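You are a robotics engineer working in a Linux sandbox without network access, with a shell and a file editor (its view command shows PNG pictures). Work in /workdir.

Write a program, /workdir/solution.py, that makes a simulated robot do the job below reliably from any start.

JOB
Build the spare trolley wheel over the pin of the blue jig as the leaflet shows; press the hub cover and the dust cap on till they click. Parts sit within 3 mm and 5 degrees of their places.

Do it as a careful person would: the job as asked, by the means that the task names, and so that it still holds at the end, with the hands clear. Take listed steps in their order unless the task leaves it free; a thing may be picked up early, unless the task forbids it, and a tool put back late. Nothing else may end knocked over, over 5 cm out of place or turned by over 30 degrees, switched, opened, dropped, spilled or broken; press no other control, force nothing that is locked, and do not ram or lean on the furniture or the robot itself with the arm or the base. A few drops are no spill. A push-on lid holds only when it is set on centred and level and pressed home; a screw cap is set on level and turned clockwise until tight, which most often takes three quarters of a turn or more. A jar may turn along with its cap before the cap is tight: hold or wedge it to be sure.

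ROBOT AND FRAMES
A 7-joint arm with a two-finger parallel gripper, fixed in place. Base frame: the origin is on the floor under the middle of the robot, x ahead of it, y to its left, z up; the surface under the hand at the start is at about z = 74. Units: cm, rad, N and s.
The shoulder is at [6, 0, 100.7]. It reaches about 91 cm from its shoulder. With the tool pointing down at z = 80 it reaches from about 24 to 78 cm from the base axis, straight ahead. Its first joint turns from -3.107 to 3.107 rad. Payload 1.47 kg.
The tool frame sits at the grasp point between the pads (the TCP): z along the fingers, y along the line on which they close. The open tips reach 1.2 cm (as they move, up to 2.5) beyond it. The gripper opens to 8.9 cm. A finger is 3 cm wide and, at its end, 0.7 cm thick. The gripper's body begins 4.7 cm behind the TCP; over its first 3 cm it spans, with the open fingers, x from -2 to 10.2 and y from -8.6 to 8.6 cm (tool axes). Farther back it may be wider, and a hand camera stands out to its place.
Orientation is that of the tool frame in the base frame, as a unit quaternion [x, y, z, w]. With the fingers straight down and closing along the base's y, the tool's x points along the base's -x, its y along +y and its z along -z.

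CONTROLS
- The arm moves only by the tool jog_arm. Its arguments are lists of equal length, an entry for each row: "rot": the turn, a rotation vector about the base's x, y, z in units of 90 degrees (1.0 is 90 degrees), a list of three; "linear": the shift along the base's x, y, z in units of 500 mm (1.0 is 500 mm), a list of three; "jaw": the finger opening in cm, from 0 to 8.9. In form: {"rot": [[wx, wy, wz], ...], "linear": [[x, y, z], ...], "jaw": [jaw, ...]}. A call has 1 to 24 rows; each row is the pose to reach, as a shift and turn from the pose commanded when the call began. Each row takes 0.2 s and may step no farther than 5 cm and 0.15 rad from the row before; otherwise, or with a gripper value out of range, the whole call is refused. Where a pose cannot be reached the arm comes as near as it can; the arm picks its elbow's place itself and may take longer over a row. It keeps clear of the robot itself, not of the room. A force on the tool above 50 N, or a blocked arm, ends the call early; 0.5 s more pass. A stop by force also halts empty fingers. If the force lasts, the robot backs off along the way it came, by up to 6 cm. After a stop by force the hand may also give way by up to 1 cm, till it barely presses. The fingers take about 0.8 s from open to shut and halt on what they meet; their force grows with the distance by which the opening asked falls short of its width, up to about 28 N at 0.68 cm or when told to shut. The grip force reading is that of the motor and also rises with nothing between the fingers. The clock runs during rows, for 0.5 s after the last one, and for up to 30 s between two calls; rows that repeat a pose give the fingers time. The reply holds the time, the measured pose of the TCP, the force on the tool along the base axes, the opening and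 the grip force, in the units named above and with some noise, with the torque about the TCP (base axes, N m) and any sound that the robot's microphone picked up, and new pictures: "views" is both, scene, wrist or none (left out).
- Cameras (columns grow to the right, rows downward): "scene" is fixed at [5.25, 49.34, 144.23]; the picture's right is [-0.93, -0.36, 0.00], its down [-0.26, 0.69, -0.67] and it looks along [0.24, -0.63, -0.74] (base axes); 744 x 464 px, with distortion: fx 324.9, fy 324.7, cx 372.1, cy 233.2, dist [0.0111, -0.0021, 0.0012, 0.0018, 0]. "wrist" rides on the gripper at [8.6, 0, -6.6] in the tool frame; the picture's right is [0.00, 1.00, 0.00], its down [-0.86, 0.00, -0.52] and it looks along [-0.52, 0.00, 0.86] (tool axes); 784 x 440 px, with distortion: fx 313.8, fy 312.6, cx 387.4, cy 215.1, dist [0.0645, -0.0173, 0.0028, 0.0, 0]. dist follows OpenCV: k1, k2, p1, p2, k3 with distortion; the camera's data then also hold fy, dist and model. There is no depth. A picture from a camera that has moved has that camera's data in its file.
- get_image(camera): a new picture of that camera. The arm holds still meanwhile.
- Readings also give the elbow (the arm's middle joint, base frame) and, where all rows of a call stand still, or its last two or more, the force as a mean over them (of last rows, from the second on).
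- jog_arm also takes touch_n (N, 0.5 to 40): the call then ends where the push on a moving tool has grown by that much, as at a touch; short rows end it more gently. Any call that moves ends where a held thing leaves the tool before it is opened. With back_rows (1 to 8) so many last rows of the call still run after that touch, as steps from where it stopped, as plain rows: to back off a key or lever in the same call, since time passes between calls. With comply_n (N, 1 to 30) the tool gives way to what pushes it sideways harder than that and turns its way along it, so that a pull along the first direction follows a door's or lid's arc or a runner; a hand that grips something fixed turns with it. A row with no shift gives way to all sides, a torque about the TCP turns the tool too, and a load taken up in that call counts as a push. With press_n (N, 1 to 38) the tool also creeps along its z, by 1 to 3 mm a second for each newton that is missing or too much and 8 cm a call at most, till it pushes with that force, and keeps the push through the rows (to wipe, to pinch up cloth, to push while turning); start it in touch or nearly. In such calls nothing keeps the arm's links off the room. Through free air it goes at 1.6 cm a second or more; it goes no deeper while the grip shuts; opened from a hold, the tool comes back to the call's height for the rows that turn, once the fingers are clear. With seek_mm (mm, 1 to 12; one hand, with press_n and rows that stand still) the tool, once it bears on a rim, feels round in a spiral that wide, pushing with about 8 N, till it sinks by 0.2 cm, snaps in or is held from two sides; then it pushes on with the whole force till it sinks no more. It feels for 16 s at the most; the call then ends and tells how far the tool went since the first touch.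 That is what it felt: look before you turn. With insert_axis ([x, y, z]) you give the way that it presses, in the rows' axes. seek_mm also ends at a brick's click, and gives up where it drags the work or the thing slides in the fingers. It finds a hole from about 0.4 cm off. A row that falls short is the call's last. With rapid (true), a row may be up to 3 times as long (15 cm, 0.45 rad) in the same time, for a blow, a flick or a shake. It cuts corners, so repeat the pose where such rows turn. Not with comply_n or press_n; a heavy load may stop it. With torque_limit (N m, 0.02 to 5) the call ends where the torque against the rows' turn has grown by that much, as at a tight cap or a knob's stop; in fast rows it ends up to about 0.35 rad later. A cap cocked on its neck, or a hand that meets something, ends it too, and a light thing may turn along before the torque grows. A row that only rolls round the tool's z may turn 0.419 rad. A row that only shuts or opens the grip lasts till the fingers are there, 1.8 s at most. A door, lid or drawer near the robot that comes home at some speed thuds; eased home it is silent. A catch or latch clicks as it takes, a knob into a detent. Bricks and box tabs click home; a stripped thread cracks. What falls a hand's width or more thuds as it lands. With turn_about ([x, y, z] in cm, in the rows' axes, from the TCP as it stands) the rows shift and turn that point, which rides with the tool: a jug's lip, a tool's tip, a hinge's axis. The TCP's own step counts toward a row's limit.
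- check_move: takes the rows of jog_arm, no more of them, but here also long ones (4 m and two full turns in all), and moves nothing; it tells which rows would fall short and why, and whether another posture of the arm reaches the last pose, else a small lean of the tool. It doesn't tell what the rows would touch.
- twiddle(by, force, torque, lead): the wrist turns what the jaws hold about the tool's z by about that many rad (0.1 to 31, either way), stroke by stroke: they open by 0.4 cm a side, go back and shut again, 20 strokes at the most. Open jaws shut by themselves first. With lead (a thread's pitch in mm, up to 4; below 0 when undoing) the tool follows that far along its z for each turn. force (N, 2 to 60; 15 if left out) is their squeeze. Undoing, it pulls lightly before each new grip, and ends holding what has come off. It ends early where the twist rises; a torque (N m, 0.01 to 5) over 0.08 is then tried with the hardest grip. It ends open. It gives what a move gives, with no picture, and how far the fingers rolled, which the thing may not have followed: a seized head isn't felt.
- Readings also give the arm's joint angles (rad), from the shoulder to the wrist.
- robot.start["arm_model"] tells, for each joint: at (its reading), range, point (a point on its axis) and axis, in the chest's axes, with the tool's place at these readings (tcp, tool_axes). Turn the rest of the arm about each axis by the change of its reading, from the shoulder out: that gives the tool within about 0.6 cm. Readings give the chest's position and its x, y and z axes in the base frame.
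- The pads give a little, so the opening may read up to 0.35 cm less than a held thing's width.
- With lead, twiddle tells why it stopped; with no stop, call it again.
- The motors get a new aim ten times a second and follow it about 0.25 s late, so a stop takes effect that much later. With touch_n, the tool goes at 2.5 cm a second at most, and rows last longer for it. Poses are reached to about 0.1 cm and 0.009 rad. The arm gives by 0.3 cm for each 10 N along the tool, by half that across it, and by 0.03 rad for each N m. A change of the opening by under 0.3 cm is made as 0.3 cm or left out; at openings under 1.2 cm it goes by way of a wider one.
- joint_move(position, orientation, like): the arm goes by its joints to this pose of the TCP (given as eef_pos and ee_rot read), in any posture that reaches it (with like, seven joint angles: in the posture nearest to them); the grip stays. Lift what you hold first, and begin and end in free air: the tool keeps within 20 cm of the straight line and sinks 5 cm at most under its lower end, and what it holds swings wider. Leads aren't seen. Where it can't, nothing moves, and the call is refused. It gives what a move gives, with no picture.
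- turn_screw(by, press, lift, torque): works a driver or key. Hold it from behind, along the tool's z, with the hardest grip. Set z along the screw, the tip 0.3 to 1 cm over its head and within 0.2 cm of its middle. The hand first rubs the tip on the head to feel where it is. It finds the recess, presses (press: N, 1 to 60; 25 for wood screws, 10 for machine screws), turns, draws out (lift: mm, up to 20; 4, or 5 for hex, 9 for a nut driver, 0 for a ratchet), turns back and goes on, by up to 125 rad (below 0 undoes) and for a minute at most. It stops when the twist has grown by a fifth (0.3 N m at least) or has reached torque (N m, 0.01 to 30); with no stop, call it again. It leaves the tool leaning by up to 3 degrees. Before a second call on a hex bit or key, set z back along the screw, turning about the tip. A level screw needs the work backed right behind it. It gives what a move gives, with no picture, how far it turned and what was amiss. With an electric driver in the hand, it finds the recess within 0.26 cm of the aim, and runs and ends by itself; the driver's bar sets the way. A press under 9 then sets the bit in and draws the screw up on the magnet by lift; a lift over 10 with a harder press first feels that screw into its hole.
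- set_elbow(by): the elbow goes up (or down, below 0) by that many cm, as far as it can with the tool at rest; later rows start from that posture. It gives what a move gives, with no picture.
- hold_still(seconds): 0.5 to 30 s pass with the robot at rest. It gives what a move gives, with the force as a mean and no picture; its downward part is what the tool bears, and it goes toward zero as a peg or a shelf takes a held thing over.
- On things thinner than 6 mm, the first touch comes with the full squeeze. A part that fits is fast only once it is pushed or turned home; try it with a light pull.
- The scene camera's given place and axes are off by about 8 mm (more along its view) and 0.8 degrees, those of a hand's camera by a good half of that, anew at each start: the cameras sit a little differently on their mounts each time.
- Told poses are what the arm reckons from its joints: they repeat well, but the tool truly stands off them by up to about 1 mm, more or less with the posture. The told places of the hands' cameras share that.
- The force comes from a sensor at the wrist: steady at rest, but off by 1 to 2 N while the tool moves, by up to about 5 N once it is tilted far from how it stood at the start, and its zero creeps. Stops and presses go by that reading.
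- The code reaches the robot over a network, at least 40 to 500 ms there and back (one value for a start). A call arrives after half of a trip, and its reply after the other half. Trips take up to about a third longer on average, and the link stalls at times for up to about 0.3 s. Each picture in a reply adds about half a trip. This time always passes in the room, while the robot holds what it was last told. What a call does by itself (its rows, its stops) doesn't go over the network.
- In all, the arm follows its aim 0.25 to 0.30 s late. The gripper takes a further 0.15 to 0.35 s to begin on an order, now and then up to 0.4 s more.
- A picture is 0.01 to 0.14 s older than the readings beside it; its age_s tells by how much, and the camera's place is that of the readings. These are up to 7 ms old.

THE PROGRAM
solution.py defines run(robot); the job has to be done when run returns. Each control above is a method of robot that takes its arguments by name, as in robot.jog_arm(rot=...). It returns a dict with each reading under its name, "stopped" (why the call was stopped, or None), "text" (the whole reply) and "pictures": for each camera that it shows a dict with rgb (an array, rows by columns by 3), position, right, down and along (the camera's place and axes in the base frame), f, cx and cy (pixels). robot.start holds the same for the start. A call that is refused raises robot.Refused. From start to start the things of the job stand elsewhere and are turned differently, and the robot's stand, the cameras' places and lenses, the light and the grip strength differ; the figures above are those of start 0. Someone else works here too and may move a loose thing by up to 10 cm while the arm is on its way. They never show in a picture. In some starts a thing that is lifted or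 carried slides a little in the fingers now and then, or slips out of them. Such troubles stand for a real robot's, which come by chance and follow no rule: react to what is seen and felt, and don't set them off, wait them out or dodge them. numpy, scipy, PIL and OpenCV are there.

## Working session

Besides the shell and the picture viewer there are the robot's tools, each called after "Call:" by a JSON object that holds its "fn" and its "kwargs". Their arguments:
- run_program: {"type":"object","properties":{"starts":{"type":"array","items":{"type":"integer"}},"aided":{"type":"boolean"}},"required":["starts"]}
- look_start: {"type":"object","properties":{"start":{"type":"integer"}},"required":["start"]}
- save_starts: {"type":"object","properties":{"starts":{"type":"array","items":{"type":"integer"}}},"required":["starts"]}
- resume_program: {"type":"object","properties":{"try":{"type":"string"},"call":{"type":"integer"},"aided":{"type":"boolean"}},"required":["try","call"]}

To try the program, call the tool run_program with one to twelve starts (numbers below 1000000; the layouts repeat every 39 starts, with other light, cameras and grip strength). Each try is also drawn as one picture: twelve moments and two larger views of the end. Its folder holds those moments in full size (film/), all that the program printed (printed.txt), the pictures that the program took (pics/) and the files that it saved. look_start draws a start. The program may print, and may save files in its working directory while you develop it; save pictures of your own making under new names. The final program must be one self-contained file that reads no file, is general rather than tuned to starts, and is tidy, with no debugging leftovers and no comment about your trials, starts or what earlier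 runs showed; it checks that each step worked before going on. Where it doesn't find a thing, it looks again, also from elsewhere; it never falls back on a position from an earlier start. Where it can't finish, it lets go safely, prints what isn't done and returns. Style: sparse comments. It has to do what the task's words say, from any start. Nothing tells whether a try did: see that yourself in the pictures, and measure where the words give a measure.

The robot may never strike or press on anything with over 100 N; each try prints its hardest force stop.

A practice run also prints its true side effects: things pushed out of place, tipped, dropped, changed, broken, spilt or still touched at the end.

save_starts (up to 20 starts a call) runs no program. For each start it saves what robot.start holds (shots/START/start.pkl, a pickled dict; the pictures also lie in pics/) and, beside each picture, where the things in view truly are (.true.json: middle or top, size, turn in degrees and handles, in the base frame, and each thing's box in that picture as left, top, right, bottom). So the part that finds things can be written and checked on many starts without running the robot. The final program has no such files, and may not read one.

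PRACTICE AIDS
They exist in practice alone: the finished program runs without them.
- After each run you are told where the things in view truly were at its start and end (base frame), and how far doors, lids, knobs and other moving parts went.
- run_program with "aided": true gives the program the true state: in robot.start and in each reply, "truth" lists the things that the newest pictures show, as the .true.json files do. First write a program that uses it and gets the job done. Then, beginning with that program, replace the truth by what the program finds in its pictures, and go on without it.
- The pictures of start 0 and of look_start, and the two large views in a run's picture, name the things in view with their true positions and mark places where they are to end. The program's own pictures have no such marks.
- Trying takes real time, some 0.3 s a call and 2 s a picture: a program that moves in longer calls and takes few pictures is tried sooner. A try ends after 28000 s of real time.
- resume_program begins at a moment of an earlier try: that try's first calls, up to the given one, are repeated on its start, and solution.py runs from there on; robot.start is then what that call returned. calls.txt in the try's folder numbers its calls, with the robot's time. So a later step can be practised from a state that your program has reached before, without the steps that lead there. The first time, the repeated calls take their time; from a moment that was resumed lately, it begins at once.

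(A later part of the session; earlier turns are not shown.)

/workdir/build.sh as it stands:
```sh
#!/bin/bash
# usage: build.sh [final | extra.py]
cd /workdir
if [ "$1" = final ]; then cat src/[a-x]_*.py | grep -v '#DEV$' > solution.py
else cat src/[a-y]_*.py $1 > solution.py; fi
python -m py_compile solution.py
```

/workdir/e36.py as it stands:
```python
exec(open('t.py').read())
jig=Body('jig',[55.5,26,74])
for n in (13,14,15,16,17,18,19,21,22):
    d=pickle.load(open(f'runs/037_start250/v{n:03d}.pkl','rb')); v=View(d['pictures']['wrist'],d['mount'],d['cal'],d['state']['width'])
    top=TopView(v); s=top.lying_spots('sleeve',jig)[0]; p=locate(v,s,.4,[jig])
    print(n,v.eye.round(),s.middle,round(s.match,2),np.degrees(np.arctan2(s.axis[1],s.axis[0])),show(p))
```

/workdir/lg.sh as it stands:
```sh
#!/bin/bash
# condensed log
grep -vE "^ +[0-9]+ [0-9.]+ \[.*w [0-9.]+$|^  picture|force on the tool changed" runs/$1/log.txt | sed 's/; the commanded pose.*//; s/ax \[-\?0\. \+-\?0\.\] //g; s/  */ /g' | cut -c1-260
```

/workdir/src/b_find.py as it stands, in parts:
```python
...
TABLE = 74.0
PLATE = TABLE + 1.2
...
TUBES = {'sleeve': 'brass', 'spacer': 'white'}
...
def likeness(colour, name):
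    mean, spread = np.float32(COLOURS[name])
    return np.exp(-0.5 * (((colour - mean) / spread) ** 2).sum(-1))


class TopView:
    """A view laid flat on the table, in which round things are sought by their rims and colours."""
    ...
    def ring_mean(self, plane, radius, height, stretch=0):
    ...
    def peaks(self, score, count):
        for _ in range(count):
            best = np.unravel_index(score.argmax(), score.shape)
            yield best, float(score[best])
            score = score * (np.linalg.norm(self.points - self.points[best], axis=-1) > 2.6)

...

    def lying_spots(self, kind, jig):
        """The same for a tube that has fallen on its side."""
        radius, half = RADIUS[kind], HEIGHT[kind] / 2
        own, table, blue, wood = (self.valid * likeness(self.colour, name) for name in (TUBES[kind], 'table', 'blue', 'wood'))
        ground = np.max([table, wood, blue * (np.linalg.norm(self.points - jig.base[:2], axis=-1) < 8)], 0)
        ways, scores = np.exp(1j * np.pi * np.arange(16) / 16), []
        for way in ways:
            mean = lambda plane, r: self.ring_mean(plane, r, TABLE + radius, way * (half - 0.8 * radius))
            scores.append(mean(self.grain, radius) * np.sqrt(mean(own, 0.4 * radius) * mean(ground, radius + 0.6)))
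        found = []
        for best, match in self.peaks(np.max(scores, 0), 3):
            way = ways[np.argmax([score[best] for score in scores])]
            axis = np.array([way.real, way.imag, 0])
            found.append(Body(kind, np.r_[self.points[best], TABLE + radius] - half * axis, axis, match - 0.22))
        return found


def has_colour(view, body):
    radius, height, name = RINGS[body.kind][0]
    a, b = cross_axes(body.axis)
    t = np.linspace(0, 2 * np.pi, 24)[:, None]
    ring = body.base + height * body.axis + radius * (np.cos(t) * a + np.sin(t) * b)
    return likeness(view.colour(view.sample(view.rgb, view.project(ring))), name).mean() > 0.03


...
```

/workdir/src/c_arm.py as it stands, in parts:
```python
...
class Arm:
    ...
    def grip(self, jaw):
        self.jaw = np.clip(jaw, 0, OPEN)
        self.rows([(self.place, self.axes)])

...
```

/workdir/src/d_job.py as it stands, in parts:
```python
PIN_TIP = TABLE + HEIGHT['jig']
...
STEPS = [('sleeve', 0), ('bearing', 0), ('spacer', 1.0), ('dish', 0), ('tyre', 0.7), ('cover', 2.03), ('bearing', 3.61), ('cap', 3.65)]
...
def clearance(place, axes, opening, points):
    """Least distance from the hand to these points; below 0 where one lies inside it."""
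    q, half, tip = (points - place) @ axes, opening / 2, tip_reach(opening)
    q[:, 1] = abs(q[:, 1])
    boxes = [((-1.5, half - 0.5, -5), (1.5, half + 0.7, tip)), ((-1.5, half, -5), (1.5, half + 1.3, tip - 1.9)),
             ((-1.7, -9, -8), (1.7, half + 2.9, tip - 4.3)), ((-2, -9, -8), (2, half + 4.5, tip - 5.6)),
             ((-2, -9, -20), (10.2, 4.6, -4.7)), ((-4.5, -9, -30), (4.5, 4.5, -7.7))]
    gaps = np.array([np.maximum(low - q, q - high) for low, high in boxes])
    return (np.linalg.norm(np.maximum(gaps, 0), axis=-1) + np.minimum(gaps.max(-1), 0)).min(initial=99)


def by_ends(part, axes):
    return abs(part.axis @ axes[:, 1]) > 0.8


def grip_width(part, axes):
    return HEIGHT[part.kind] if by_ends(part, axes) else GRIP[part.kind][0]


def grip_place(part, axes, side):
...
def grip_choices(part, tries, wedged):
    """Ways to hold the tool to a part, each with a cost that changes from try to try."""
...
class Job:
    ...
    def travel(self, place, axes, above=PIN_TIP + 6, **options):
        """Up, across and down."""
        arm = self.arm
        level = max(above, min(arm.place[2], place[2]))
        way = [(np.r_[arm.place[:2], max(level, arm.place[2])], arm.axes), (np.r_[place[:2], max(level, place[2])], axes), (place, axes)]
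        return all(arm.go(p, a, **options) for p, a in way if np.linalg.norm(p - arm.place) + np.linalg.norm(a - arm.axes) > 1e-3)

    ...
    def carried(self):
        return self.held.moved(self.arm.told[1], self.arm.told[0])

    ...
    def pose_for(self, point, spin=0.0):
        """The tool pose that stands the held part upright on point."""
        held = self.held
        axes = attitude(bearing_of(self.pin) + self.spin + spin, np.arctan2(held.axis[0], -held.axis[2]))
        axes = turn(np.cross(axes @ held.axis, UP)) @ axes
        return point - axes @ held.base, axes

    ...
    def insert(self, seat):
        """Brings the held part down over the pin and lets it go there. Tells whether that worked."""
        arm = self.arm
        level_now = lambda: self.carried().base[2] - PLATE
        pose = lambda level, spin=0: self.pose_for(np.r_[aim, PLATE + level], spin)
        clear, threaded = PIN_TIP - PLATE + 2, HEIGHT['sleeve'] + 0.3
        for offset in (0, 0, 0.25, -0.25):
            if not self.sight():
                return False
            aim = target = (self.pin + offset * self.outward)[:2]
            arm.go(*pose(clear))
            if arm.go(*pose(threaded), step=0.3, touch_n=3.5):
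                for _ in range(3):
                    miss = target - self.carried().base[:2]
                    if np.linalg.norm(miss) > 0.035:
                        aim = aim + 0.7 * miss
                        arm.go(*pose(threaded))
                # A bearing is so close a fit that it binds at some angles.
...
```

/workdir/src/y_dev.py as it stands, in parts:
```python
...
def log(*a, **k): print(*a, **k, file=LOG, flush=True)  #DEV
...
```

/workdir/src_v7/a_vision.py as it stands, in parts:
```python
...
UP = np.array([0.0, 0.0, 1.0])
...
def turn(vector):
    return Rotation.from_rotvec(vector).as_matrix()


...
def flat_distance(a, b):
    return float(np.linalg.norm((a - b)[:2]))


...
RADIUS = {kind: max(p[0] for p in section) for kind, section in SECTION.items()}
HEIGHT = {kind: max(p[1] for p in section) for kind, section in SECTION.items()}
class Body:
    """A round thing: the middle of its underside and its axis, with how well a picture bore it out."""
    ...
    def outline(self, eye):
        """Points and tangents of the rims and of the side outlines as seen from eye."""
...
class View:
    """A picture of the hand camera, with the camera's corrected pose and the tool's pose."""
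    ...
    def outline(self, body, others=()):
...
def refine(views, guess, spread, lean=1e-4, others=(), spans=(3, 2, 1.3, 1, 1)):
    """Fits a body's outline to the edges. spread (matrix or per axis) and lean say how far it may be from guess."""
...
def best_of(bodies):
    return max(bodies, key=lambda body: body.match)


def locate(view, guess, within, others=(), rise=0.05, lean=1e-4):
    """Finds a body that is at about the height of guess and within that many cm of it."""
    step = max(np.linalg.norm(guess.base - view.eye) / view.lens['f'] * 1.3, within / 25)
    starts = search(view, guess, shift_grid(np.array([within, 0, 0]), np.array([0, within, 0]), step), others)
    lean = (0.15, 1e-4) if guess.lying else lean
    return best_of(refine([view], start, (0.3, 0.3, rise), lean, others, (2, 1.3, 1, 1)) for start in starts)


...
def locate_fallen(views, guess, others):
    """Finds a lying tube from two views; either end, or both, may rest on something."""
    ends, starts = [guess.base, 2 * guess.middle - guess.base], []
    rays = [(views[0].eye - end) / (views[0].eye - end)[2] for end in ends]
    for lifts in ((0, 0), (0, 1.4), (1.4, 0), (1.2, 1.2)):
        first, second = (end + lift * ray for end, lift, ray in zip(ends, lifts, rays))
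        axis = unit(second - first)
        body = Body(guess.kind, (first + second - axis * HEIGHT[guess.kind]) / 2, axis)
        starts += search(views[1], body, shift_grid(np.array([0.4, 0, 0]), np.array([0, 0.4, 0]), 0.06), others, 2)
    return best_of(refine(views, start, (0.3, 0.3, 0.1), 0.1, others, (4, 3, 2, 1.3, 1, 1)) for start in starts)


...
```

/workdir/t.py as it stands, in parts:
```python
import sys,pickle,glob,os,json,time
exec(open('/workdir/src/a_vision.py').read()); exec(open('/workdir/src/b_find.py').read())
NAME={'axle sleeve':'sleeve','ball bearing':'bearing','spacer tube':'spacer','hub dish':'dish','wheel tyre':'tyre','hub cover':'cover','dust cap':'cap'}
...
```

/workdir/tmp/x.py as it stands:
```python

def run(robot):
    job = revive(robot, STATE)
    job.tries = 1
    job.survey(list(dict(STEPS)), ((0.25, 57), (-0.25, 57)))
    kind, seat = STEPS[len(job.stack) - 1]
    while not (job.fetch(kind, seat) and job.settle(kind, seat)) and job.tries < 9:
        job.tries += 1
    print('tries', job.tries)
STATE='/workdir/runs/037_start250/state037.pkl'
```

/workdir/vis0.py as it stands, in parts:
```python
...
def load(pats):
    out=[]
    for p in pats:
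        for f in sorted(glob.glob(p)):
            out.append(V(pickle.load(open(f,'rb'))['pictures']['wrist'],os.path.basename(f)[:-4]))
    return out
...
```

```bash
cd /workdir && python - <<'E'
p='/workdir/src/b_find.py'; s=open(p).read()
a=s.index('    def lying_spots'); b=s.index('def has_colour')
s=s[:a]+'''    def lying_spots(self, kind, level, grounds):
        """The same for a tube that has fallen on its side, onto ground of these colours."""
        radius, half = RADIUS[kind], HEIGHT[kind] / 2
        own, *ground = (self.valid * likeness(self.colour, name) for name in (TUBES[kind], *grounds))
        ways, scores = np.exp(1j * np.pi * np.arange(16) / 16), []
        for way in ways:
            mean = lambda plane, r: self.ring_mean(plane, r, level + radius, way * (half - 0.8 * radius))
            scores.append(mean(self.grain, radius) * np.sqrt(mean(own, 0.4 * radius) * mean(np.max(ground, 0), radius + 0.6)))
        found = []
        for best, match in self.peaks(np.max(scores, 0), 3):
            way = ways[np.argmax([score[best] for score in scores])]
            axis = np.array([way.real, way.imag, 0])
            found.append(Body(kind, np.r_[self.points[best], level + radius] - half * axis, axis, match - 0.22))
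        return found


'''+s[b:]
open(p,'w').write(s)
E
sed -i "s/top.lying_spots('sleeve',jig)/top.lying_spots('sleeve',PLATE,('blue','table'))/" e36.py; python e36.py; grep -h -E 'close .*(sleeve|spacer)|fallen' runs/0{24,26,28,34,35}_*/log.txt | grep -v -E 'ax \[ ?-?0\. +-?0\.\]' | cut -c1-190
```

```text
13 [63. 30. 93.] [54.9  25.12 75.8 ] 0.07 157.5 sleeve [57.232 23.92  75.805] ax [-50.811  26.477] m 0.53
14 [59. 27. 97.] [55.04 25.1  75.8 ] 0.16 146.25 sleeve [57.269 23.892 75.793] ax [-50.329  27.382] m 0.85
15 [ 58.  10. 114.] [55.02 25.04 75.8 ] 0.27 146.25 sleeve [57.101 23.523 75.799] ax [-47.209  32.468] m 0.40
16 [ 44.  38. 114.] [55.2  25.16 75.8 ] 0.23 157.5 sleeve [57.485 24.252 75.799] ax [-52.624  22.661] m 0.46
17 [55. 31. 98.] [55.12 25.06 75.8 ] 0.23 146.25 sleeve [57.197 23.804 75.799] ax [-49.939  28.087] m 0.51
18 [ 47.  21. 114.] [55.2  25.08 75.8 ] 0.27 146.25 sleeve [57.263 23.814 75.799] ax [-49.518  28.823] m 0.60
19 [ 67.  -4. 114.] [55.02 24.86 75.8 ] 0.41 157.5 sleeve [57.247 23.41  75.802] ax [-50.68   26.727] m 0.59
21 [ 71.  22. 114.] [55.  25.1 75.8] 0.16 146.25 sleeve [57.261 23.765 75.8  ] ax [-47.957  31.352] m 0.58
22 [ 61.  40. 114.] [55.22 25.04 75.8 ] 0.17 146.25 sleeve [57.194 23.639 75.799] ax [-48.191  30.991] m 0.63
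close 0.32 sleeve [75.49 -3.9  74.6 ] ax [-43.5  37.3] m 0.74
fallen sleeve [75.45 -3.87 74.51] ax [-43.4  37.4] m 0.76 [73.53 -2.22 74.52] 90 ('TRUE', ([73.5, -2.2, 74.6], 90, -131.0))
close 0.24 spacer [46.21 -2.03 74.89] ax [39.2 41.8] m 0.67
fallen spacer [46.22 -2.04 74.86] ax [38.9 42.1] m 0.60 [47.09 -1.1  74.86] 90 ('TRUE', ([47.0, -1.1, 74.9], 90, 138.0))
close 0.35 sleeve [67.57 19.02 74.59] ax [45.8 34.4] m 0.76
fallen sleeve [67.76 18.81 74.55] ax [46.4 33.6] m 0.66 [69.82 20.3  74.62] 88 ('TRUE', ([69.7, 20.4, 74.6], 90, -53.0))
close 0.38 sleeve [67.56 19.1  74.59] ax [46.  34.2] m 0.55
fallen sleeve [67.56 19.1  74.56] ax [45.9 34.3] m 0.61 [69.59 20.62 74.58] 89 ('TRUE', ([69.7, 20.4, 74.6], 90, -53.0))
close 0.45 sleeve [68.  18.9 74.6] ax [45.7 34.6] m 0.51
fallen sleeve [67.55 19.03 74.53] ax [46.2 33.9] m 0.67 [69.6  20.53 74.61] 88 ('TRUE', ([69.7, 20.4, 74.6], 90, -53.0))
close 0.36 sleeve [67.56 19.1  74.59] ax [46.2 33.9] m 0.68
fallen sleeve [67.55 19.06 74.53] ax [45.8 34.4] m 0.66 [69.58 20.58 74.57] 89 ('TRUE', ([69.7, 20.4, 74.6], 90, -53.0))
close 0.36 sleeve [67.49 19.17 74.6 ] ax [46.8 33.1] m 0.48
fallen sleeve [67.56 19.13 74.6 ] ax [45.7 34.6] m 0.54 [69.59 20.66 74.62] 90 ('TRUE', ([69.7, 20.4, 74.6], 90, -53.0))
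close 0.39 spacer [53.89 12.08 74.9 ] ax [ 4.2 57.1] m 0.56
fallen spacer [53.88 12.12 74.79] ax [ 4.5 57. ] m 0.62 [53.99 13.4  74.87] 86 ('TRUE', ([54.0, 13.3, 74.9], 90, 176.0))
close 0.48 sleeve [62.48  7.15 74.59] ax [57.3  1.9] m 0.59
fallen sleeve [62.54  7.15 74.62] ax [57.3  2. ] m 0.60 [65.08  7.24 74.6 ] 90 ('TRUE', ([65.0, 7.2, 74.6], 90, 92.0))
close 0.38 spacer [64.88 11.76 74.9 ] ax [-54.9  16.4] m 0.61
fallen spacer [64.92 11.72 74.83] ax [-54.4  17.7] m 0.69 [63.7  12.11 74.9 ] 87 ('TRUE', ([63.7, 12.1, 74.9], 90, 73.0))
close 0.35 sleeve [64.31 20.37 74.6 ] ax [47.1 32.6] m 0.76
fallen sleeve [64.33 20.37 74.62] ax [47.3 32.3] m 0.68 [66.43 21.8  74.65] 89 ('TRUE', ([66.4, 21.8, 74.6], 90, 125.0))
close 0.38 spacer [51.51 -4.56 74.9 ] ax [44.4 36.2] m 0.63
close 0.26 spacer [ 33.49 -12.03  74.89] ax [-4.2 57.1] m 0.48
fallen spacer [51.54 -4.57 74.96] ax [43.1 37.6] m 0.63 [52.5  -3.73 74.89] 93 ('TRUE', ([52.5, -3.7, 74.9], 90, 131.0))
close 0.3 spacer [ 33.31 -11.63  74.89] ax [-3.3 57.2] m 0.59
fallen spacer [ 33.31 -11.62  74.87] ax [-3.9 57.2] m 0.60 [ 33.23 -10.34  74.87] 90 ('TRUE', ([52.5, -3.7, 74.9], 90, 131.0))
close 0.37 spacer [51.53 -4.57 74.9 ] ax [43.3 37.5] m 0.63
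close 0.24 spacer [ 33.53 -12.5   74.89] ax [-4.2 57.1] m 0.58
fallen spacer [51.54 -4.56 74.98] ax [43.2 37.5] m 0.64 [52.51 -3.72 74.91] 93 ('TRUE', ([52.5, -3.7, 74.9], 90, 131.0))
close 0.38 spacer [51.53 -4.56 74.9 ] ax [43.5 37.3] m 0.61
close 0.25 spacer [ 33.51 -11.81  74.9 ] ax [-4.3 57.1] m 0.45
fallen spacer [51.56 -4.58 74.9 ] ax [42.9 38. ] m 0.62 [52.52 -3.73 74.91] 89 ('TRUE', ([52.5, -3.7, 74.9], 90, 131.0))
close 0.39 sleeve [75.57 22.15 74.6 ] ax [ 4.1 57.1] m 0.80
fallen sleeve [75.91 22.21 75.89] ax [ 0.3 55.5] m 0.71 [75.92 24.67 75.27] 104 ('TRUE', ([75.8, 24.6, 75.3], 106, 135.0))
close 0.27 spacer [ 32.98 -16.64  74.9 ] ax [-4.6 57.1] m 0.68
fallen spacer [ 34.77 -16.44  76.13] ax [-30.7  41.1] m 0.48 [ 34.09 -15.52  75.55] 117 ('TRUE', ([90.9, -12.6, 75.3], 0, 44.0))
close 0.25 spacer [ 32.84 -15.96  74.9 ] ax [-1.3 57.3] m 0.33
close 0.3 spacer [52.26  9.17 74.9 ] ax [-56.6   8.6] m 0.54
fallen spacer [52.23  9.21 74.76] ax [-56.5   7.4] m 0.65 [50.96  9.38 74.89] 84 
close 0.22 spacer [ 27.94 -11.62  74.9 ] ax [-4.4 57.1] m 0.56
fallen spacer [ 27.92 -10.97  74.92] ax [-8.6 56.6] m 0.62 [27.73 -9.71 74.84] 93 
close 0.38 sleeve [66.71  5.83 74.6 ] ax [-41.1  39.9] m 0.51
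fallen sleeve [66.77  5.59 75.02] ax [-38.5  41.3] m 0.34 [65.06  7.42 74.59] 100 
close 0.31 sleeve [53.13 14.22 74.59] ax [54.  19.1] m 0.72
fallen sleeve [53.21 14.29 74.48] ax [52.  16.6] m 0.54 [55.52 15.03 75.26] 72 
close 0.42 sleeve [59.87 19.24 74.6 ] ax [29.9 48.9] m 0.38
fallen sleeve [60.23 19.19 75.94] ax [22.7 50.2] m 0.76 [61.24 21.41 75.23] 106 
```

```bash
cd /workdir && python - <<'E'
p='/workdir/src/b_find.py'; s=open(p).read(); o=open('/workdir/src_v7/b_find.py').read()
cut=lambda s:(s.index('    def lying_spots'),s.index('def has_colour'))
a,b=cut(s); c,d=cut(o); new=o[c:d].replace('''            found.append(Body(kind, np.r_[self.points[best], TABLE + radius] - half * axis, axis, match - 0.22))
''','''            middle = np.r_[self.points[best], TABLE + radius]
            raised = middle + (self.eye - middle) * (PLATE - TABLE) / (self.eye - middle)[2]
            middle, doubt = (raised, 0.05) if flat_distance(raised, jig.base) < RADIUS['jig'] else (middle, 0.22)
            found.append(Body(kind, middle - half * axis, axis, match - doubt))
''')
open(p,'w').write(s[:a]+new+s[b:])
E
./build.sh tmp/x.py
```

```text
(no output)
```

Call:
{"fn": "resume_program", "kwargs": {"try": "037_start250", "call": 37, "aided": true}}

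```text
start 250: the program ran to its end; ended at 250 s after 104 calls; force stops 0; side effects: none; picture: runs/039_start250/film.png
truly, at the start (base frame, cm): axle sleeve middle [68.6, 10.9, 77.7], turned -104.0 degrees; ball bearing middle [59.2, 2.0, 74.5], turned -139.0 degrees; spacer tube middle [52.7, 13.6, 75.3], turned 18.0 degrees; hub dish middle [67.9, 35.9, 75.5], turned -179.0 degrees; wheel tyre middle [53.8, 38.4, 75.2], turned -78.0 degrees; ball bearing middle [68.7, 23.5, 74.5], turned -58.0 degrees; hub cover middle [40.2, 15.6, 75.3], turned -117.0 degrees; dust cap middle [77.1, -0.2, 74.6], turned 108.0 degrees; cable carton middle [44.5, -5.8, 74.8], turned -93.0 degrees; ink carton middle [31.0, -5.6, 74.9], turned -86.0 degrees; peg block middle [68.6, 10.9, 75.3], turned -104.0 degrees
truly, at the end (base frame, cm): 
truly, parts that move: flat brown box left lid wing turns from 90 (shut) to 0 (open) degrees: 0 at the start, 0 to 0 on the way, 0 at the end; flat brown box left back ear turns from 90 (shut) to 0 (open) degrees: 0 at the start, 0 to 0 on the way, 0 at the end; flat brown box left side turns from 90 (shut) to 0 (open) degrees: 0 at the start, 0 to 0 on the way, 0 at the end; flat brown box left front ear turns from 90 (shut) to 0 (open) degrees: -0 at the start, -0 to -0 on the way, -0 at the end
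tries 4
```

```bash
cd /workdir && ./lg.sh 039_start250 | cut -c1-200
```

```text
loose cap [77. -0.] 0.87; tyre [54. 38.] 0.78; dish [68. 36.] 0.77; bearing [69. 23.] 0.75; spacer [53. 14.] 0.75; cover [41. 15.] 0.62; bearing [59. 2.] 0.61; sleeve [57. 24.] 0.36; cover [55. 36.] 0
STEP sleeve 1
close 0.27 sleeve [57.43 24.15 75.8 ] ax [-50.3 27.4] m 0.65
close 0.27 sleeve [53.5 15.82 74. ] m 0.21
fallen sleeve [57.5 24.21 75.99] ax [-51. 25.7] m 0.49 [55.23 25.35 75.79] 95 ('TRUE', ([55.1, 25.1, 75.8], 90, 61.0))
hover sleeve [57.51 23.78 76. ] ax [-50.5 26.7] m 0.60 lean -0.45 ('TRUE', ([55.1, 25.1, 75.8], 90, 61.0))
STEP sleeve 2
loose cap [77. -0.] 0.87; tyre [54. 38.] 0.78; dish [68. 36.] 0.77; bearing [69. 23.] 0.75; spacer [53. 14.] 0.75; cover [41. 15.] 0.62; bearing [59. 2.] 0.61; cover [55. 36.] 0.36; bearing [62. 58.] 
close 0.28 sleeve [56.85 23.47 75.8 ] ax [-42.6 38.3] m 0.68
close 0.27 sleeve [53.09 16.15 74. ] ax [ 0. -0.] m 0.24
fallen sleeve [56.89 23.52 75.8 ] ax [-42.9 37.9] m 0.54 [54.99 25.2 75.84] 89 ('TRUE', ([55.0, 25.1, 75.8], 90, 49.0))
hover sleeve [56.88 23.46 75.79] ax [-42.6 38.3] m 0.74 lean 0.00 ('TRUE', ([55.0, 25.1, 75.8], 90, 49.0))
NOTE ends
spot [23.57 40.6 32.46]
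STEP sleeve 4
close 0.39 sleeve [40.6 32.47 74.6 ] ax [-43. 37.8] m 0.66
fallen sleeve [40.57 32.48 74.44] ax [-43.1 37.7] m 0.67 [38.66 34.16 74.51] 88 ('TRUE', ([38.7, 34.2, 74.6], 90, 49.0))
hover sleeve [40.45 32.6 74.42] ax [-42.9 38. ] m 0.55 lean -0.45 ('TRUE', ([38.7, 34.2, 74.6], 90, 49.0))
 89 176.9 [52.14 26.8 87.41] F [-2.3 0.2 -2.1] w 1.15 Q [ 1.25 0.5 -0.38 2. -1.13 1.15 2.38] [13.59, 16.69, 124.1]
sight sleeve [54.04 25.14 82.96] ax [-0.2 0. ] m 0.00 | sleeve [53.82 25.35 82.96] ax [-0.3 0.1] m 0.41 [53.8 25.36 85.5 ] ('TRUE', ([53.9, 25.2, 85.5], 176, -26.0))
 91 177.9 [53.83 27.39 87.41] F [-1.9 0.6 -2.9] w 1.15 Q [ 1.22 0.54 -0.38 1.94 -1.12 1.14 2.35] [14.41, 17.4, 123.3]
lowered to 5.86
 93 181.3 [53.75 27.37 87.39] F [-2.1 0.3 -2.8] w 1.15 Q [ 1.22 0.53 -0.37 1.94 -1.12 1.14 2.35] [14.39, 17.3, 123.41]
 94 182.1 [52.34 26.7 87.42] F [-2.2 0.8 -2.6] w 1.15 Q [ 1.24 0.5 -0.37 2. -1.13 1.15 2.37] [13.69, 16.6, 124.22]
sight sleeve [53.99 25.28 83.01] ax [ 0.1 -0. ] m 0.41 | sleeve [53.81 25.25 83.01] ax [0.5 0.6] m 0.35 [53.83 25.28 85.55] ('TRUE', ([54.1, 25.2, 85.5], 177, -26.0))
 96 183.1 [53.87 27.39 87.37] F [-2.2 0.4 -2.7] w 1.15 Q [ 1.22 0.53 -0.37 1.94 -1.12 1.13 2.36] [14.39, 17.3, 123.4]
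lowered to 5.87
 98 186.5 [53.99 27.34 87.4 ] F [-2.3 0.5 -2.7] w 1.15 Q [ 1.21 0.54 -0.37 1.94 -1.13 1.13 2.36] [14.49, 17.3, 123.39]
 99 187.3 [52.5 26.63 87.42] F [-2.2 0.4 -2.7] w 1.15 Q [ 1.23 0.5 -0.37 2. -1.14 1.14 2.39] [13.8, 16.6, 124.2]
sight sleeve [54.03 25.22 83. ] ax [0.1 0.3] m 0.35 | sleeve [54.02 25.21 83. ] ax [0.3 0.5] m 0.35 [54.03 25.23 85.54] ('TRUE', ([54.3, 25.1, 85.5], 177, -26.0))
 101 188.3 [54.14 27.54 87.43] F [-2.8 0.7 -2.2] w 1.15 Q [ 1.21 0.54 -0.37 1.93 -1.13 1.14 2.37] [14.51, 17.39, 123.3]
lowered to 5.87
 103 191.8 [54.16 27.48 87.38] F [-1.7 0.3 -3. ] w 1.15 Q [ 1.2 0.54 -0.36 1.93 -1.12 1.13 2.36] [14.62, 17.3, 123.3]
 104 192.6 [52.54 26.58 87.36] F [-2.2 0.8 -2.9] w 1.15 Q [ 1.23 0.49 -0.36 2. -1.13 1.14 2.39] [13.9, 16.5, 124.21]
sight sleeve [53.98 25.19 82.95] ax [ 0.2 -0.1] m 0.35 | sleeve [54.1 25.1 82.95] ax [0.3 0.3] m 0.48 [54.12 25.12 85.49] ('TRUE', ([54.3, 25.1, 85.5], 177, -26.0))
 106 193.6 [53.57 27.26 87.35] F [-2.5 0.6 -2.6] w 1.15 Q [ 1.21 0.52 -0.36 1.96 -1.13 1.13 2.38] [14.42, 16.92, 123.7]
 107 196.0 [53.55 27.39 84.97] F [-2.1 1.5 -1.7] w 1.15 Q [ 1.2 0.57 -0.36 1.95 -1.13 1.1 2.42] [14.9, 17.99, 122.69]
 108 196.8 [53.56 27.38 84.97] F [-3.5 2.7 -1.6] w 1.15 Q [ 1.2 0.57 -0.36 1.95 -1.13 1.1 2.42] [14.9, 17.89, 122.71]
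 109 197.6 [53.56 27.37 84.98] F [-3.2 3.8 -1.8] w 1.15 Q [ 1.2 0.57 -0.36 1.96 -1.14 1.1 2.42] [14.91, 17.91, 122.8]
 110 198.4 [53.59 27.35 84.98] F [-4.8 3.2 -1.3] w 1.15 Q [ 1.2 0.57 -0.36 1.95 -1.13 1.1 2.42] [14.91, 17.91, 122.8]
lowered to 4.65
 112 201.6 [53.65 27.33 84.34] F [-2.28 4.3 -3.37] w 1.15 Q [ 1.2 0.58 -0.36 1.95 -1.14 1.09 2.43] [15.11, 18.1, 122.5]
 114 204.1 [53.78 27.26 84. ] F [-2.31 6.6 -1.12] w 1.15 Q [ 1.2 0.6 -0.36 1.94 -1.15 1.1 2.44] [15.2, 18.6, 122.08]
 115 205.5 [53.75 27.29 83.81] F [-2.66 6.71 -0.43] w 1.15 Q [ 1.2 0.61 -0.36 1.94 -1.15 1.1 2.44] [15.2, 18.71, 121.9]
 116 206.9 [53.78 27.28 83.6 ] F [-2.61 6.62 -0.47] w 1.15 Q [ 1.2 0.61 -0.36 1.94 -1.15 1.1 2.45] [15.28, 18.79, 121.8]
 117 208.3 [53.79 27.29 83.42] F [-2.67 6.52 -0.63] w 1.15 Q [ 1.2 0.62 -0.35 1.94 -1.15 1.1 2.45] [15.31, 18.89, 121.71]
 118 209.7 [53.78 27.29 83.17] F [-2.48 6.62 -0.55] w 1.15 Q [ 1.2 0.62 -0.35 1.94 -1.15 1.09 2.46] [15.4, 19.01, 121.6]
 119 211.1 [53.77 27.32 82.98] F [-2.78 6.6 -0.21] w 1.15 Q [ 1.2 0.63 -0.35 1.93 -1.15 1.09 2.46] [15.39, 19.09, 121.5]
 120 212.5 [53.77 27.32 82.89] F [-3.51 6.29 0.77] w 1.15 Q [ 1.2 0.63 -0.35 1.93 -1.15 1.09 2.46] [15.5, 19.19, 121.41]
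 121 214.5 [53.67 27.18 82.68] F [-0.7 8.48 -1.96] w 1.15 Q [ 1.21 0.59 -0.37 2.01 -1.25 1.02 2.5 ] [15.0, 18.41, 122.3]
 122 215.9 [53.65 27.19 82.52] F [-3.15 6.93 1.18] w 1.15 Q [ 1.21 0.6 -0.37 2. -1.25 1.03 2.5 ] [15.11, 18.49, 122.09]
 123 217.9 [53.56 27.05 82.28] F [-0.79 8.25 -0.47] w 1.15 Q [ 1.22 0.56 -0.39 2.08 -1.36 0.96 2.55] [14.71, 17.83, 122.89]
 124 219.3 [53.56 27.05 82.25] F [-1.3 8.13 1.29] w 1.15 Q [ 1.22 0.56 -0.39 2.08 -1.36 0.96 2.55] [14.68, 17.9, 122.9]
 125 221.3 [53.49 26.86 82.05] F [-1.32 7.82 1.26] w 1.15 Q [ 1.22 0.53 -0.41 2.14 -1.49 0.91 2.61] [14.5, 17.19, 123.5]
 126 223.3 [53.41 26.72 81.74] F [-0.18 8.58 0.03] w 1.15 Q [ 1.22 0.51 -0.42 2.19 -1.62 0.85 2.66] [14.39, 16.5, 124.01]
 127 224.8 [53.41 26.68 81.55] F [-0.3 8.41 0.94] w 1.15 Q [ 1.22 0.51 -0.42 2.19 -1.63 0.85 2.67] [14.4, 16.6, 123.91]
 128 226.8 [53.46 26.91 81.41] F [-1.86 8.48 2.68] w 1.15 Q [ 1.21 0.55 -0.4 2.14 -1.5 0.9 2.62] [14.69, 17.38, 123.21]
 129 228.8 [53.54 27.07 81.28] F [-1.33 8.32 2.57] w 1.15 Q [ 1.21 0.59 -0.38 2.07 -1.38 0.96 2.57] [15.0, 18.31, 122.39]
 130 230.8 [53.65 27.26 81. ] F [-0.91 8.17 1.1 ] w 1.15 Q [ 1.2 0.64 -0.35 1.99 -1.26 1.02 2.53] [15.49, 19.19, 121.3]
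 131 232.8 [53.78 27.4 80.67] F [-0.94 8.67 -0.72] w 1.15 Q [ 1.18 0.69 -0.34 1.92 -1.16 1.08 2.5 ] [16.07, 20.12, 120.19]
 132 234.2 [53.78 27.41 80.4 ] F [-3.01 8.32 0.15] w 1.15 Q [ 1.18 0.69 -0.33 1.91 -1.16 1.08 2.5 ] [16.19, 20.22, 120.0]
 133 235.6 [53.78 27.43 80.27] F [-1.2 9.55 0.94] w 1.15 Q [ 1.18 0.7 -0.33 1.91 -1.16 1.08 2.5 ] [16.2, 20.31, 120.0]
 134 237.7 [53.93 27.57 79.92] F [-0.76 9.19 -0.52] w 1.15 Q [ 1.16 0.75 -0.32 1.82 -1.07 1.15 2.48] [16.79, 20.99, 118.79]
 135 239.1 [53.92 27.57 79.67] F [-2.99 9. 0.77] w 1.15 Q [ 1.16 0.76 -0.32 1.82 -1.07 1.15 2.48] [16.9, 21.09, 118.6]
 136 241.1 [54.07 27.69 79.61] F [-2.29 9.22 3.73] w 1.15 Q [ 1.15 0.81 -0.3 1.72 -0.98 1.22 2.45] [17.6, 21.81, 117.29]
 137 243.1 [54.23 27.83 79.6 ] F [-3.4 9.27 5.62] w 1.15 Q [ 1.13 0.87 -0.29 1.61 -0.89 1.31 2.42] [18.31, 22.47, 115.79]
worked to 0.04
 138 244.7 [54.23 27.83 79.59] F [-3.09 0.52 -1.9 ] w 2.29 Q [ 1.13 0.87 -0.29 1.61 -0.89 1.31 2.42] [18.31, 22.47, 115.79]
 139 246.3 [54.24 27.14 86.08] F [-3. -0.4 -2.4] w 2.29 Q [ 1.14 0.72 -0.31 1.67 -0.9 1.36 2.35] [17.01, 20.3, 119.51]
inspect sleeve [55.5 25.96 75.16] ax [-0.4 -0.2] m 0.70 level -0.04 
```

```bash
cd /workdir && cat > e37.py <<'E'
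exec(open('t.py').read()); exec(open('src/c_arm.py').read()); exec(open('src/d_job.py').read())
d=pickle.load(open('runs/037_start250/state037.pkl','rb')); jig=Body(*d['stack'][0]); print(jig.base)
part=Body('sleeve',[57.5,24.21,75.99],np.array([55.23,25.35,75.79])-[57.5,24.21,75.99])
P=jig.outline(part.base+UP*9)[0]
for c,axes,side in grip_choices(part,1,False):
    place=grip_place(part,axes,side); print(round(c,2),by_ends(part,axes),side,round(clearance(place,axes,grip_width(part,axes)+1.6,P),2))
E
python e37.py; cat > e38.py <<'E'
exec(open('t.py').read())
import re
def V(r,n):
    d=pickle.load(open(f'{r}/v{n:03d}.pkl','rb')); return View(d['pictures']['wrist'],d['mount'],d['cal'],d['state']['width']),d
CASES=[]
for f in sorted(glob.glob('runs/0[2-9]*/log.txt')):
    n=None
    for line in open(f):
        if line.startswith('  picture'): n=int(line.split()[1])
        if line.startswith('cal'): pin=np.array(line.split('jig [')[1].split(']')[0].split(),float)
        if line.startswith('fallen'): CASES.append((os.path.dirname(f),n,line.split()[1],np.array(re.findall(r'\[([^\]]*)\]',line)[2].split(),float),pin if '039' not in f else np.array([55.5,25.97,74]),line.partition('TRUE')[2].strip()))
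if __name__=='__main__':
  for r,n,kind,mid,pin,tr in CASES:
    views=[V(r,n-1)[0],V(r,n)[0]]; jig=Body('jig',pin)
    spot=min(TopView(views[0]).lying_spots(kind,jig),key=lambda s:flat_distance(s.middle,mid)); p=locate(views[0],spot,.4,[jig])
    b=locate_fallen(views,p,[jig]); lv=refine(views,p,(.3,.3,.02),(.15,1e-4),[jig])
    print(r[5:],kind,b.middle.round(2),round(np.degrees(b.tilt)),'m %.2f'%b.match,'| level',lv.middle.round(2),'m %.2f'%lv.match,tr)
E
python e38.py
```

```text
[55.468 25.981 74.   ]
-0.47 False 1 -0.14
-0.37 False 1 -0.14
-0.27 False 1 -0.14
-0.17 False 1 -0.47
0.75 True 0 -0.99
0.85 True 1 -0.99
0.85 True -1 -0.05
-0.12 False 1 -0.14
-0.02 False 1 -0.14
0.08 False 1 -0.14
0.18 False 1 -0.37
0.56 True 0 -0.99
0.66 True 1 -0.05
0.66 True -1 -0.99
024_start142 sleeve [73.53 -2.22 74.52] 90 m 0.76 | level [73.54 -2.21 74.59] m 0.69 ', ([73.5, -2.2, 74.6], 90, -131.0))
024_start142 spacer [47.09 -1.1  74.86] 90 m 0.60 | level [47.11 -1.09 74.89] m 0.59 ', ([47.0, -1.1, 74.9], 90, 138.0))
024_start147 sleeve [69.82 20.3  74.62] 88 m 0.66 | level [69.62 20.56 74.59] m 0.71 ', ([69.7, 20.4, 74.6], 90, -53.0))
024_start147 sleeve [69.59 20.62 74.58] 89 m 0.61 | level [69.59 20.63 74.59] m 0.61 ', ([69.7, 20.4, 74.6], 90, -53.0))
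024_start147 sleeve [69.6  20.53 74.61] 88 m 0.67 | level [69.99 20.44 74.6 ] m 0.37 ', ([69.7, 20.4, 74.6], 90, -53.0))
024_start147 sleeve [69.58 20.58 74.57] 89 m 0.66 | level [69.59 20.59 74.59] m 0.64 ', ([69.7, 20.4, 74.6], 90, -53.0))
024_start147 sleeve [69.59 20.66 74.62] 90 m 0.54 | level [69.59 20.65 74.6 ] m 0.55 ', ([69.7, 20.4, 74.6], 90, -53.0))
024_start148 spacer [53.99 13.4  74.87] 86 m 0.62 | level [53.99 13.38 74.9 ] m 0.61 ', ([54.0, 13.3, 74.9], 90, 176.0))
024_start152 sleeve [65.08  7.24 74.6 ] 90 m 0.60 | level [65.08  7.24 74.59] m 0.61 ', ([65.0, 7.2, 74.6], 90, 92.0))
024_start152 spacer [63.7  12.11 74.9 ] 87 m 0.69 | level [63.66 12.13 74.9 ] m 0.63 ', ([63.7, 12.1, 74.9], 90, 73.0))
024_start155 sleeve [66.43 21.8  74.65] 89 m 0.67 | level [66.4  21.81 74.6 ] m 0.65 ', ([66.4, 21.8, 74.6], 90, 125.0))
024_start155 spacer [52.5  -3.73 74.89] 93 m 0.63 | level [52.5  -3.73 74.9 ] m 0.54 ', ([52.5, -3.7, 74.9], 90, 131.0))
024_start155 spacer [48.   -9.89 76.05] 89 m 0.46 | level [47.91 -9.86 74.9 ] m 0.39 ', ([52.5, -3.7, 74.9], 90, 131.0))
024_start155 spacer [52.51 -3.72 74.91] 93 m 0.64 | level [52.51 -3.72 74.9 ] m 0.59 ', ([52.5, -3.7, 74.9], 90, 131.0))
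024_start155 spacer [52.52 -3.73 74.91] 89 m 0.62 | level [52.53 -3.73 74.9 ] m 0.62 ', ([52.5, -3.7, 74.9], 90, 131.0))
024_start156 sleeve [75.92 24.67 75.27] 104 m 0.71 | level [75.75 24.68 74.6 ] m 0.50 ', ([75.8, 24.6, 75.3], 106, 135.0))
026_start201 spacer [ 46.62 -14.09  75.63] 117 m 0.25 | level [ 46.01 -14.46  74.9 ] m 0.22 ', ([90.9, -12.6, 75.3], 0, 44.0))
026_start206 spacer [50.96  9.38 74.89] 84 m 0.65 | level [50.97  9.38 74.89] m 0.57 
034_start227 spacer [27.73 -9.71 74.84] 93 m 0.63 | level [ 27.84 -10.32  74.9 ] m 0.50 
034_start229 sleeve [65.06  7.42 74.59] 100 m 0.34 | level [64.88  7.6  74.6 ] m 0.31 
034_start229 sleeve [55.52 15.03 75.26] 72 m 0.54 | level [55.53 15.07 74.59] m 0.52 
034_start229 sleeve [61.24 21.41 75.23] 106 m 0.76 | level [61.13 21.46 74.6 ] m 0.50 
039_start250 sleeve [55.23 25.35 75.8 ] 94 m 0.48 | level [55.21 25.38 75.8 ] m 0.43 ', ([55.1, 25.1, 75.8], 90, 61.0))
039_start250 sleeve [54.98 25.19 75.82] 92 m 0.55 | level [54.97 25.16 75.8 ] m 0.57 ', ([55.0, 25.1, 75.8], 90, 49.0))
039_start250 sleeve [38.66 34.16 74.51] 88 m 0.67 | level [38.69 34.15 74.59] m 0.56 ', ([38.7, 34.2, 74.6], 90, 49.0))
```

```bash
cd /workdir && python - <<'E'
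def rep(a,b):
    global s
    assert s.count(a)==1,a
    s=s.replace(a,b)
p='/workdir/src/a_vision.py'; s=open(p).read()
rep('''    return best_of(refine(views, start, (0.3, 0.3, 0.1), 0.1, others, (4, 3, 2, 1.3, 1, 1)) for start in starts)
''','''    best = best_of(refine(views, start, (0.3, 0.3, 0.1), 0.1, others, (4, 3, 2, 1.3, 1, 1)) for start in starts)
    level = Body(best.kind, np.r_[best.base[:2], guess.middle[2]], best.axis * [1, 1, 0], best.match)
    return level if abs(best.axis[2]) < 0.12 and abs(best.middle[2] - level.middle[2]) < 0.3 else best
''')
open(p,'w').write(s)
p='/workdir/src/d_job.py'; s=open(p).read()
rep("((-1.7, -9, -8), (1.7, half + 2.9, tip - 4.3)), ((-2, -9, -8), (2,","((-1.7, half - 1.2, -8), (1.7, half + 2.9, tip - 4.3)), ((-2, half - 2.4, -8), (2,")
rep("aim = target = (self.pin + offset * self.outward)[:2]","aim = target = (self.pin + offset * turn(UP * self.spin) @ self.outward)[:2]")
open(p,'w').write(s)
E
cat > x11.py <<'E'

del STEPS[3:]
_sight = Job.sight
DROPPED = set()
def sight(self):
    arm, kind = self.arm, self.held.kind
    if kind in TUBES and kind not in DROPPED:
        DROPPED.add(kind)
        rng = np.random.default_rng(int(abs(arm.correction[0]) * 1e6) + len(DROPPED))
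        place, axes = self.pose_for(np.r_[self.pin[:2], PIN_TIP + 2] - self.outward * (RADIUS[kind] + 1))
        start = np.r_[arm.place[:2], place[2]]
        self.travel(start + (place - start) * rng.uniform(0.3, 1), turn(np.r_[rng.normal(size=2) * 0.1, 0]) @ axes, place[2])
        log('DROP', kind, self.carried().base - self.pin)
        arm.grip(arm.width + 1.0)
        arm.grip(0)
        return False
    return _sight(self)
Job.sight = sight
E
./build.sh x11.py
```

```text
(no output)
```

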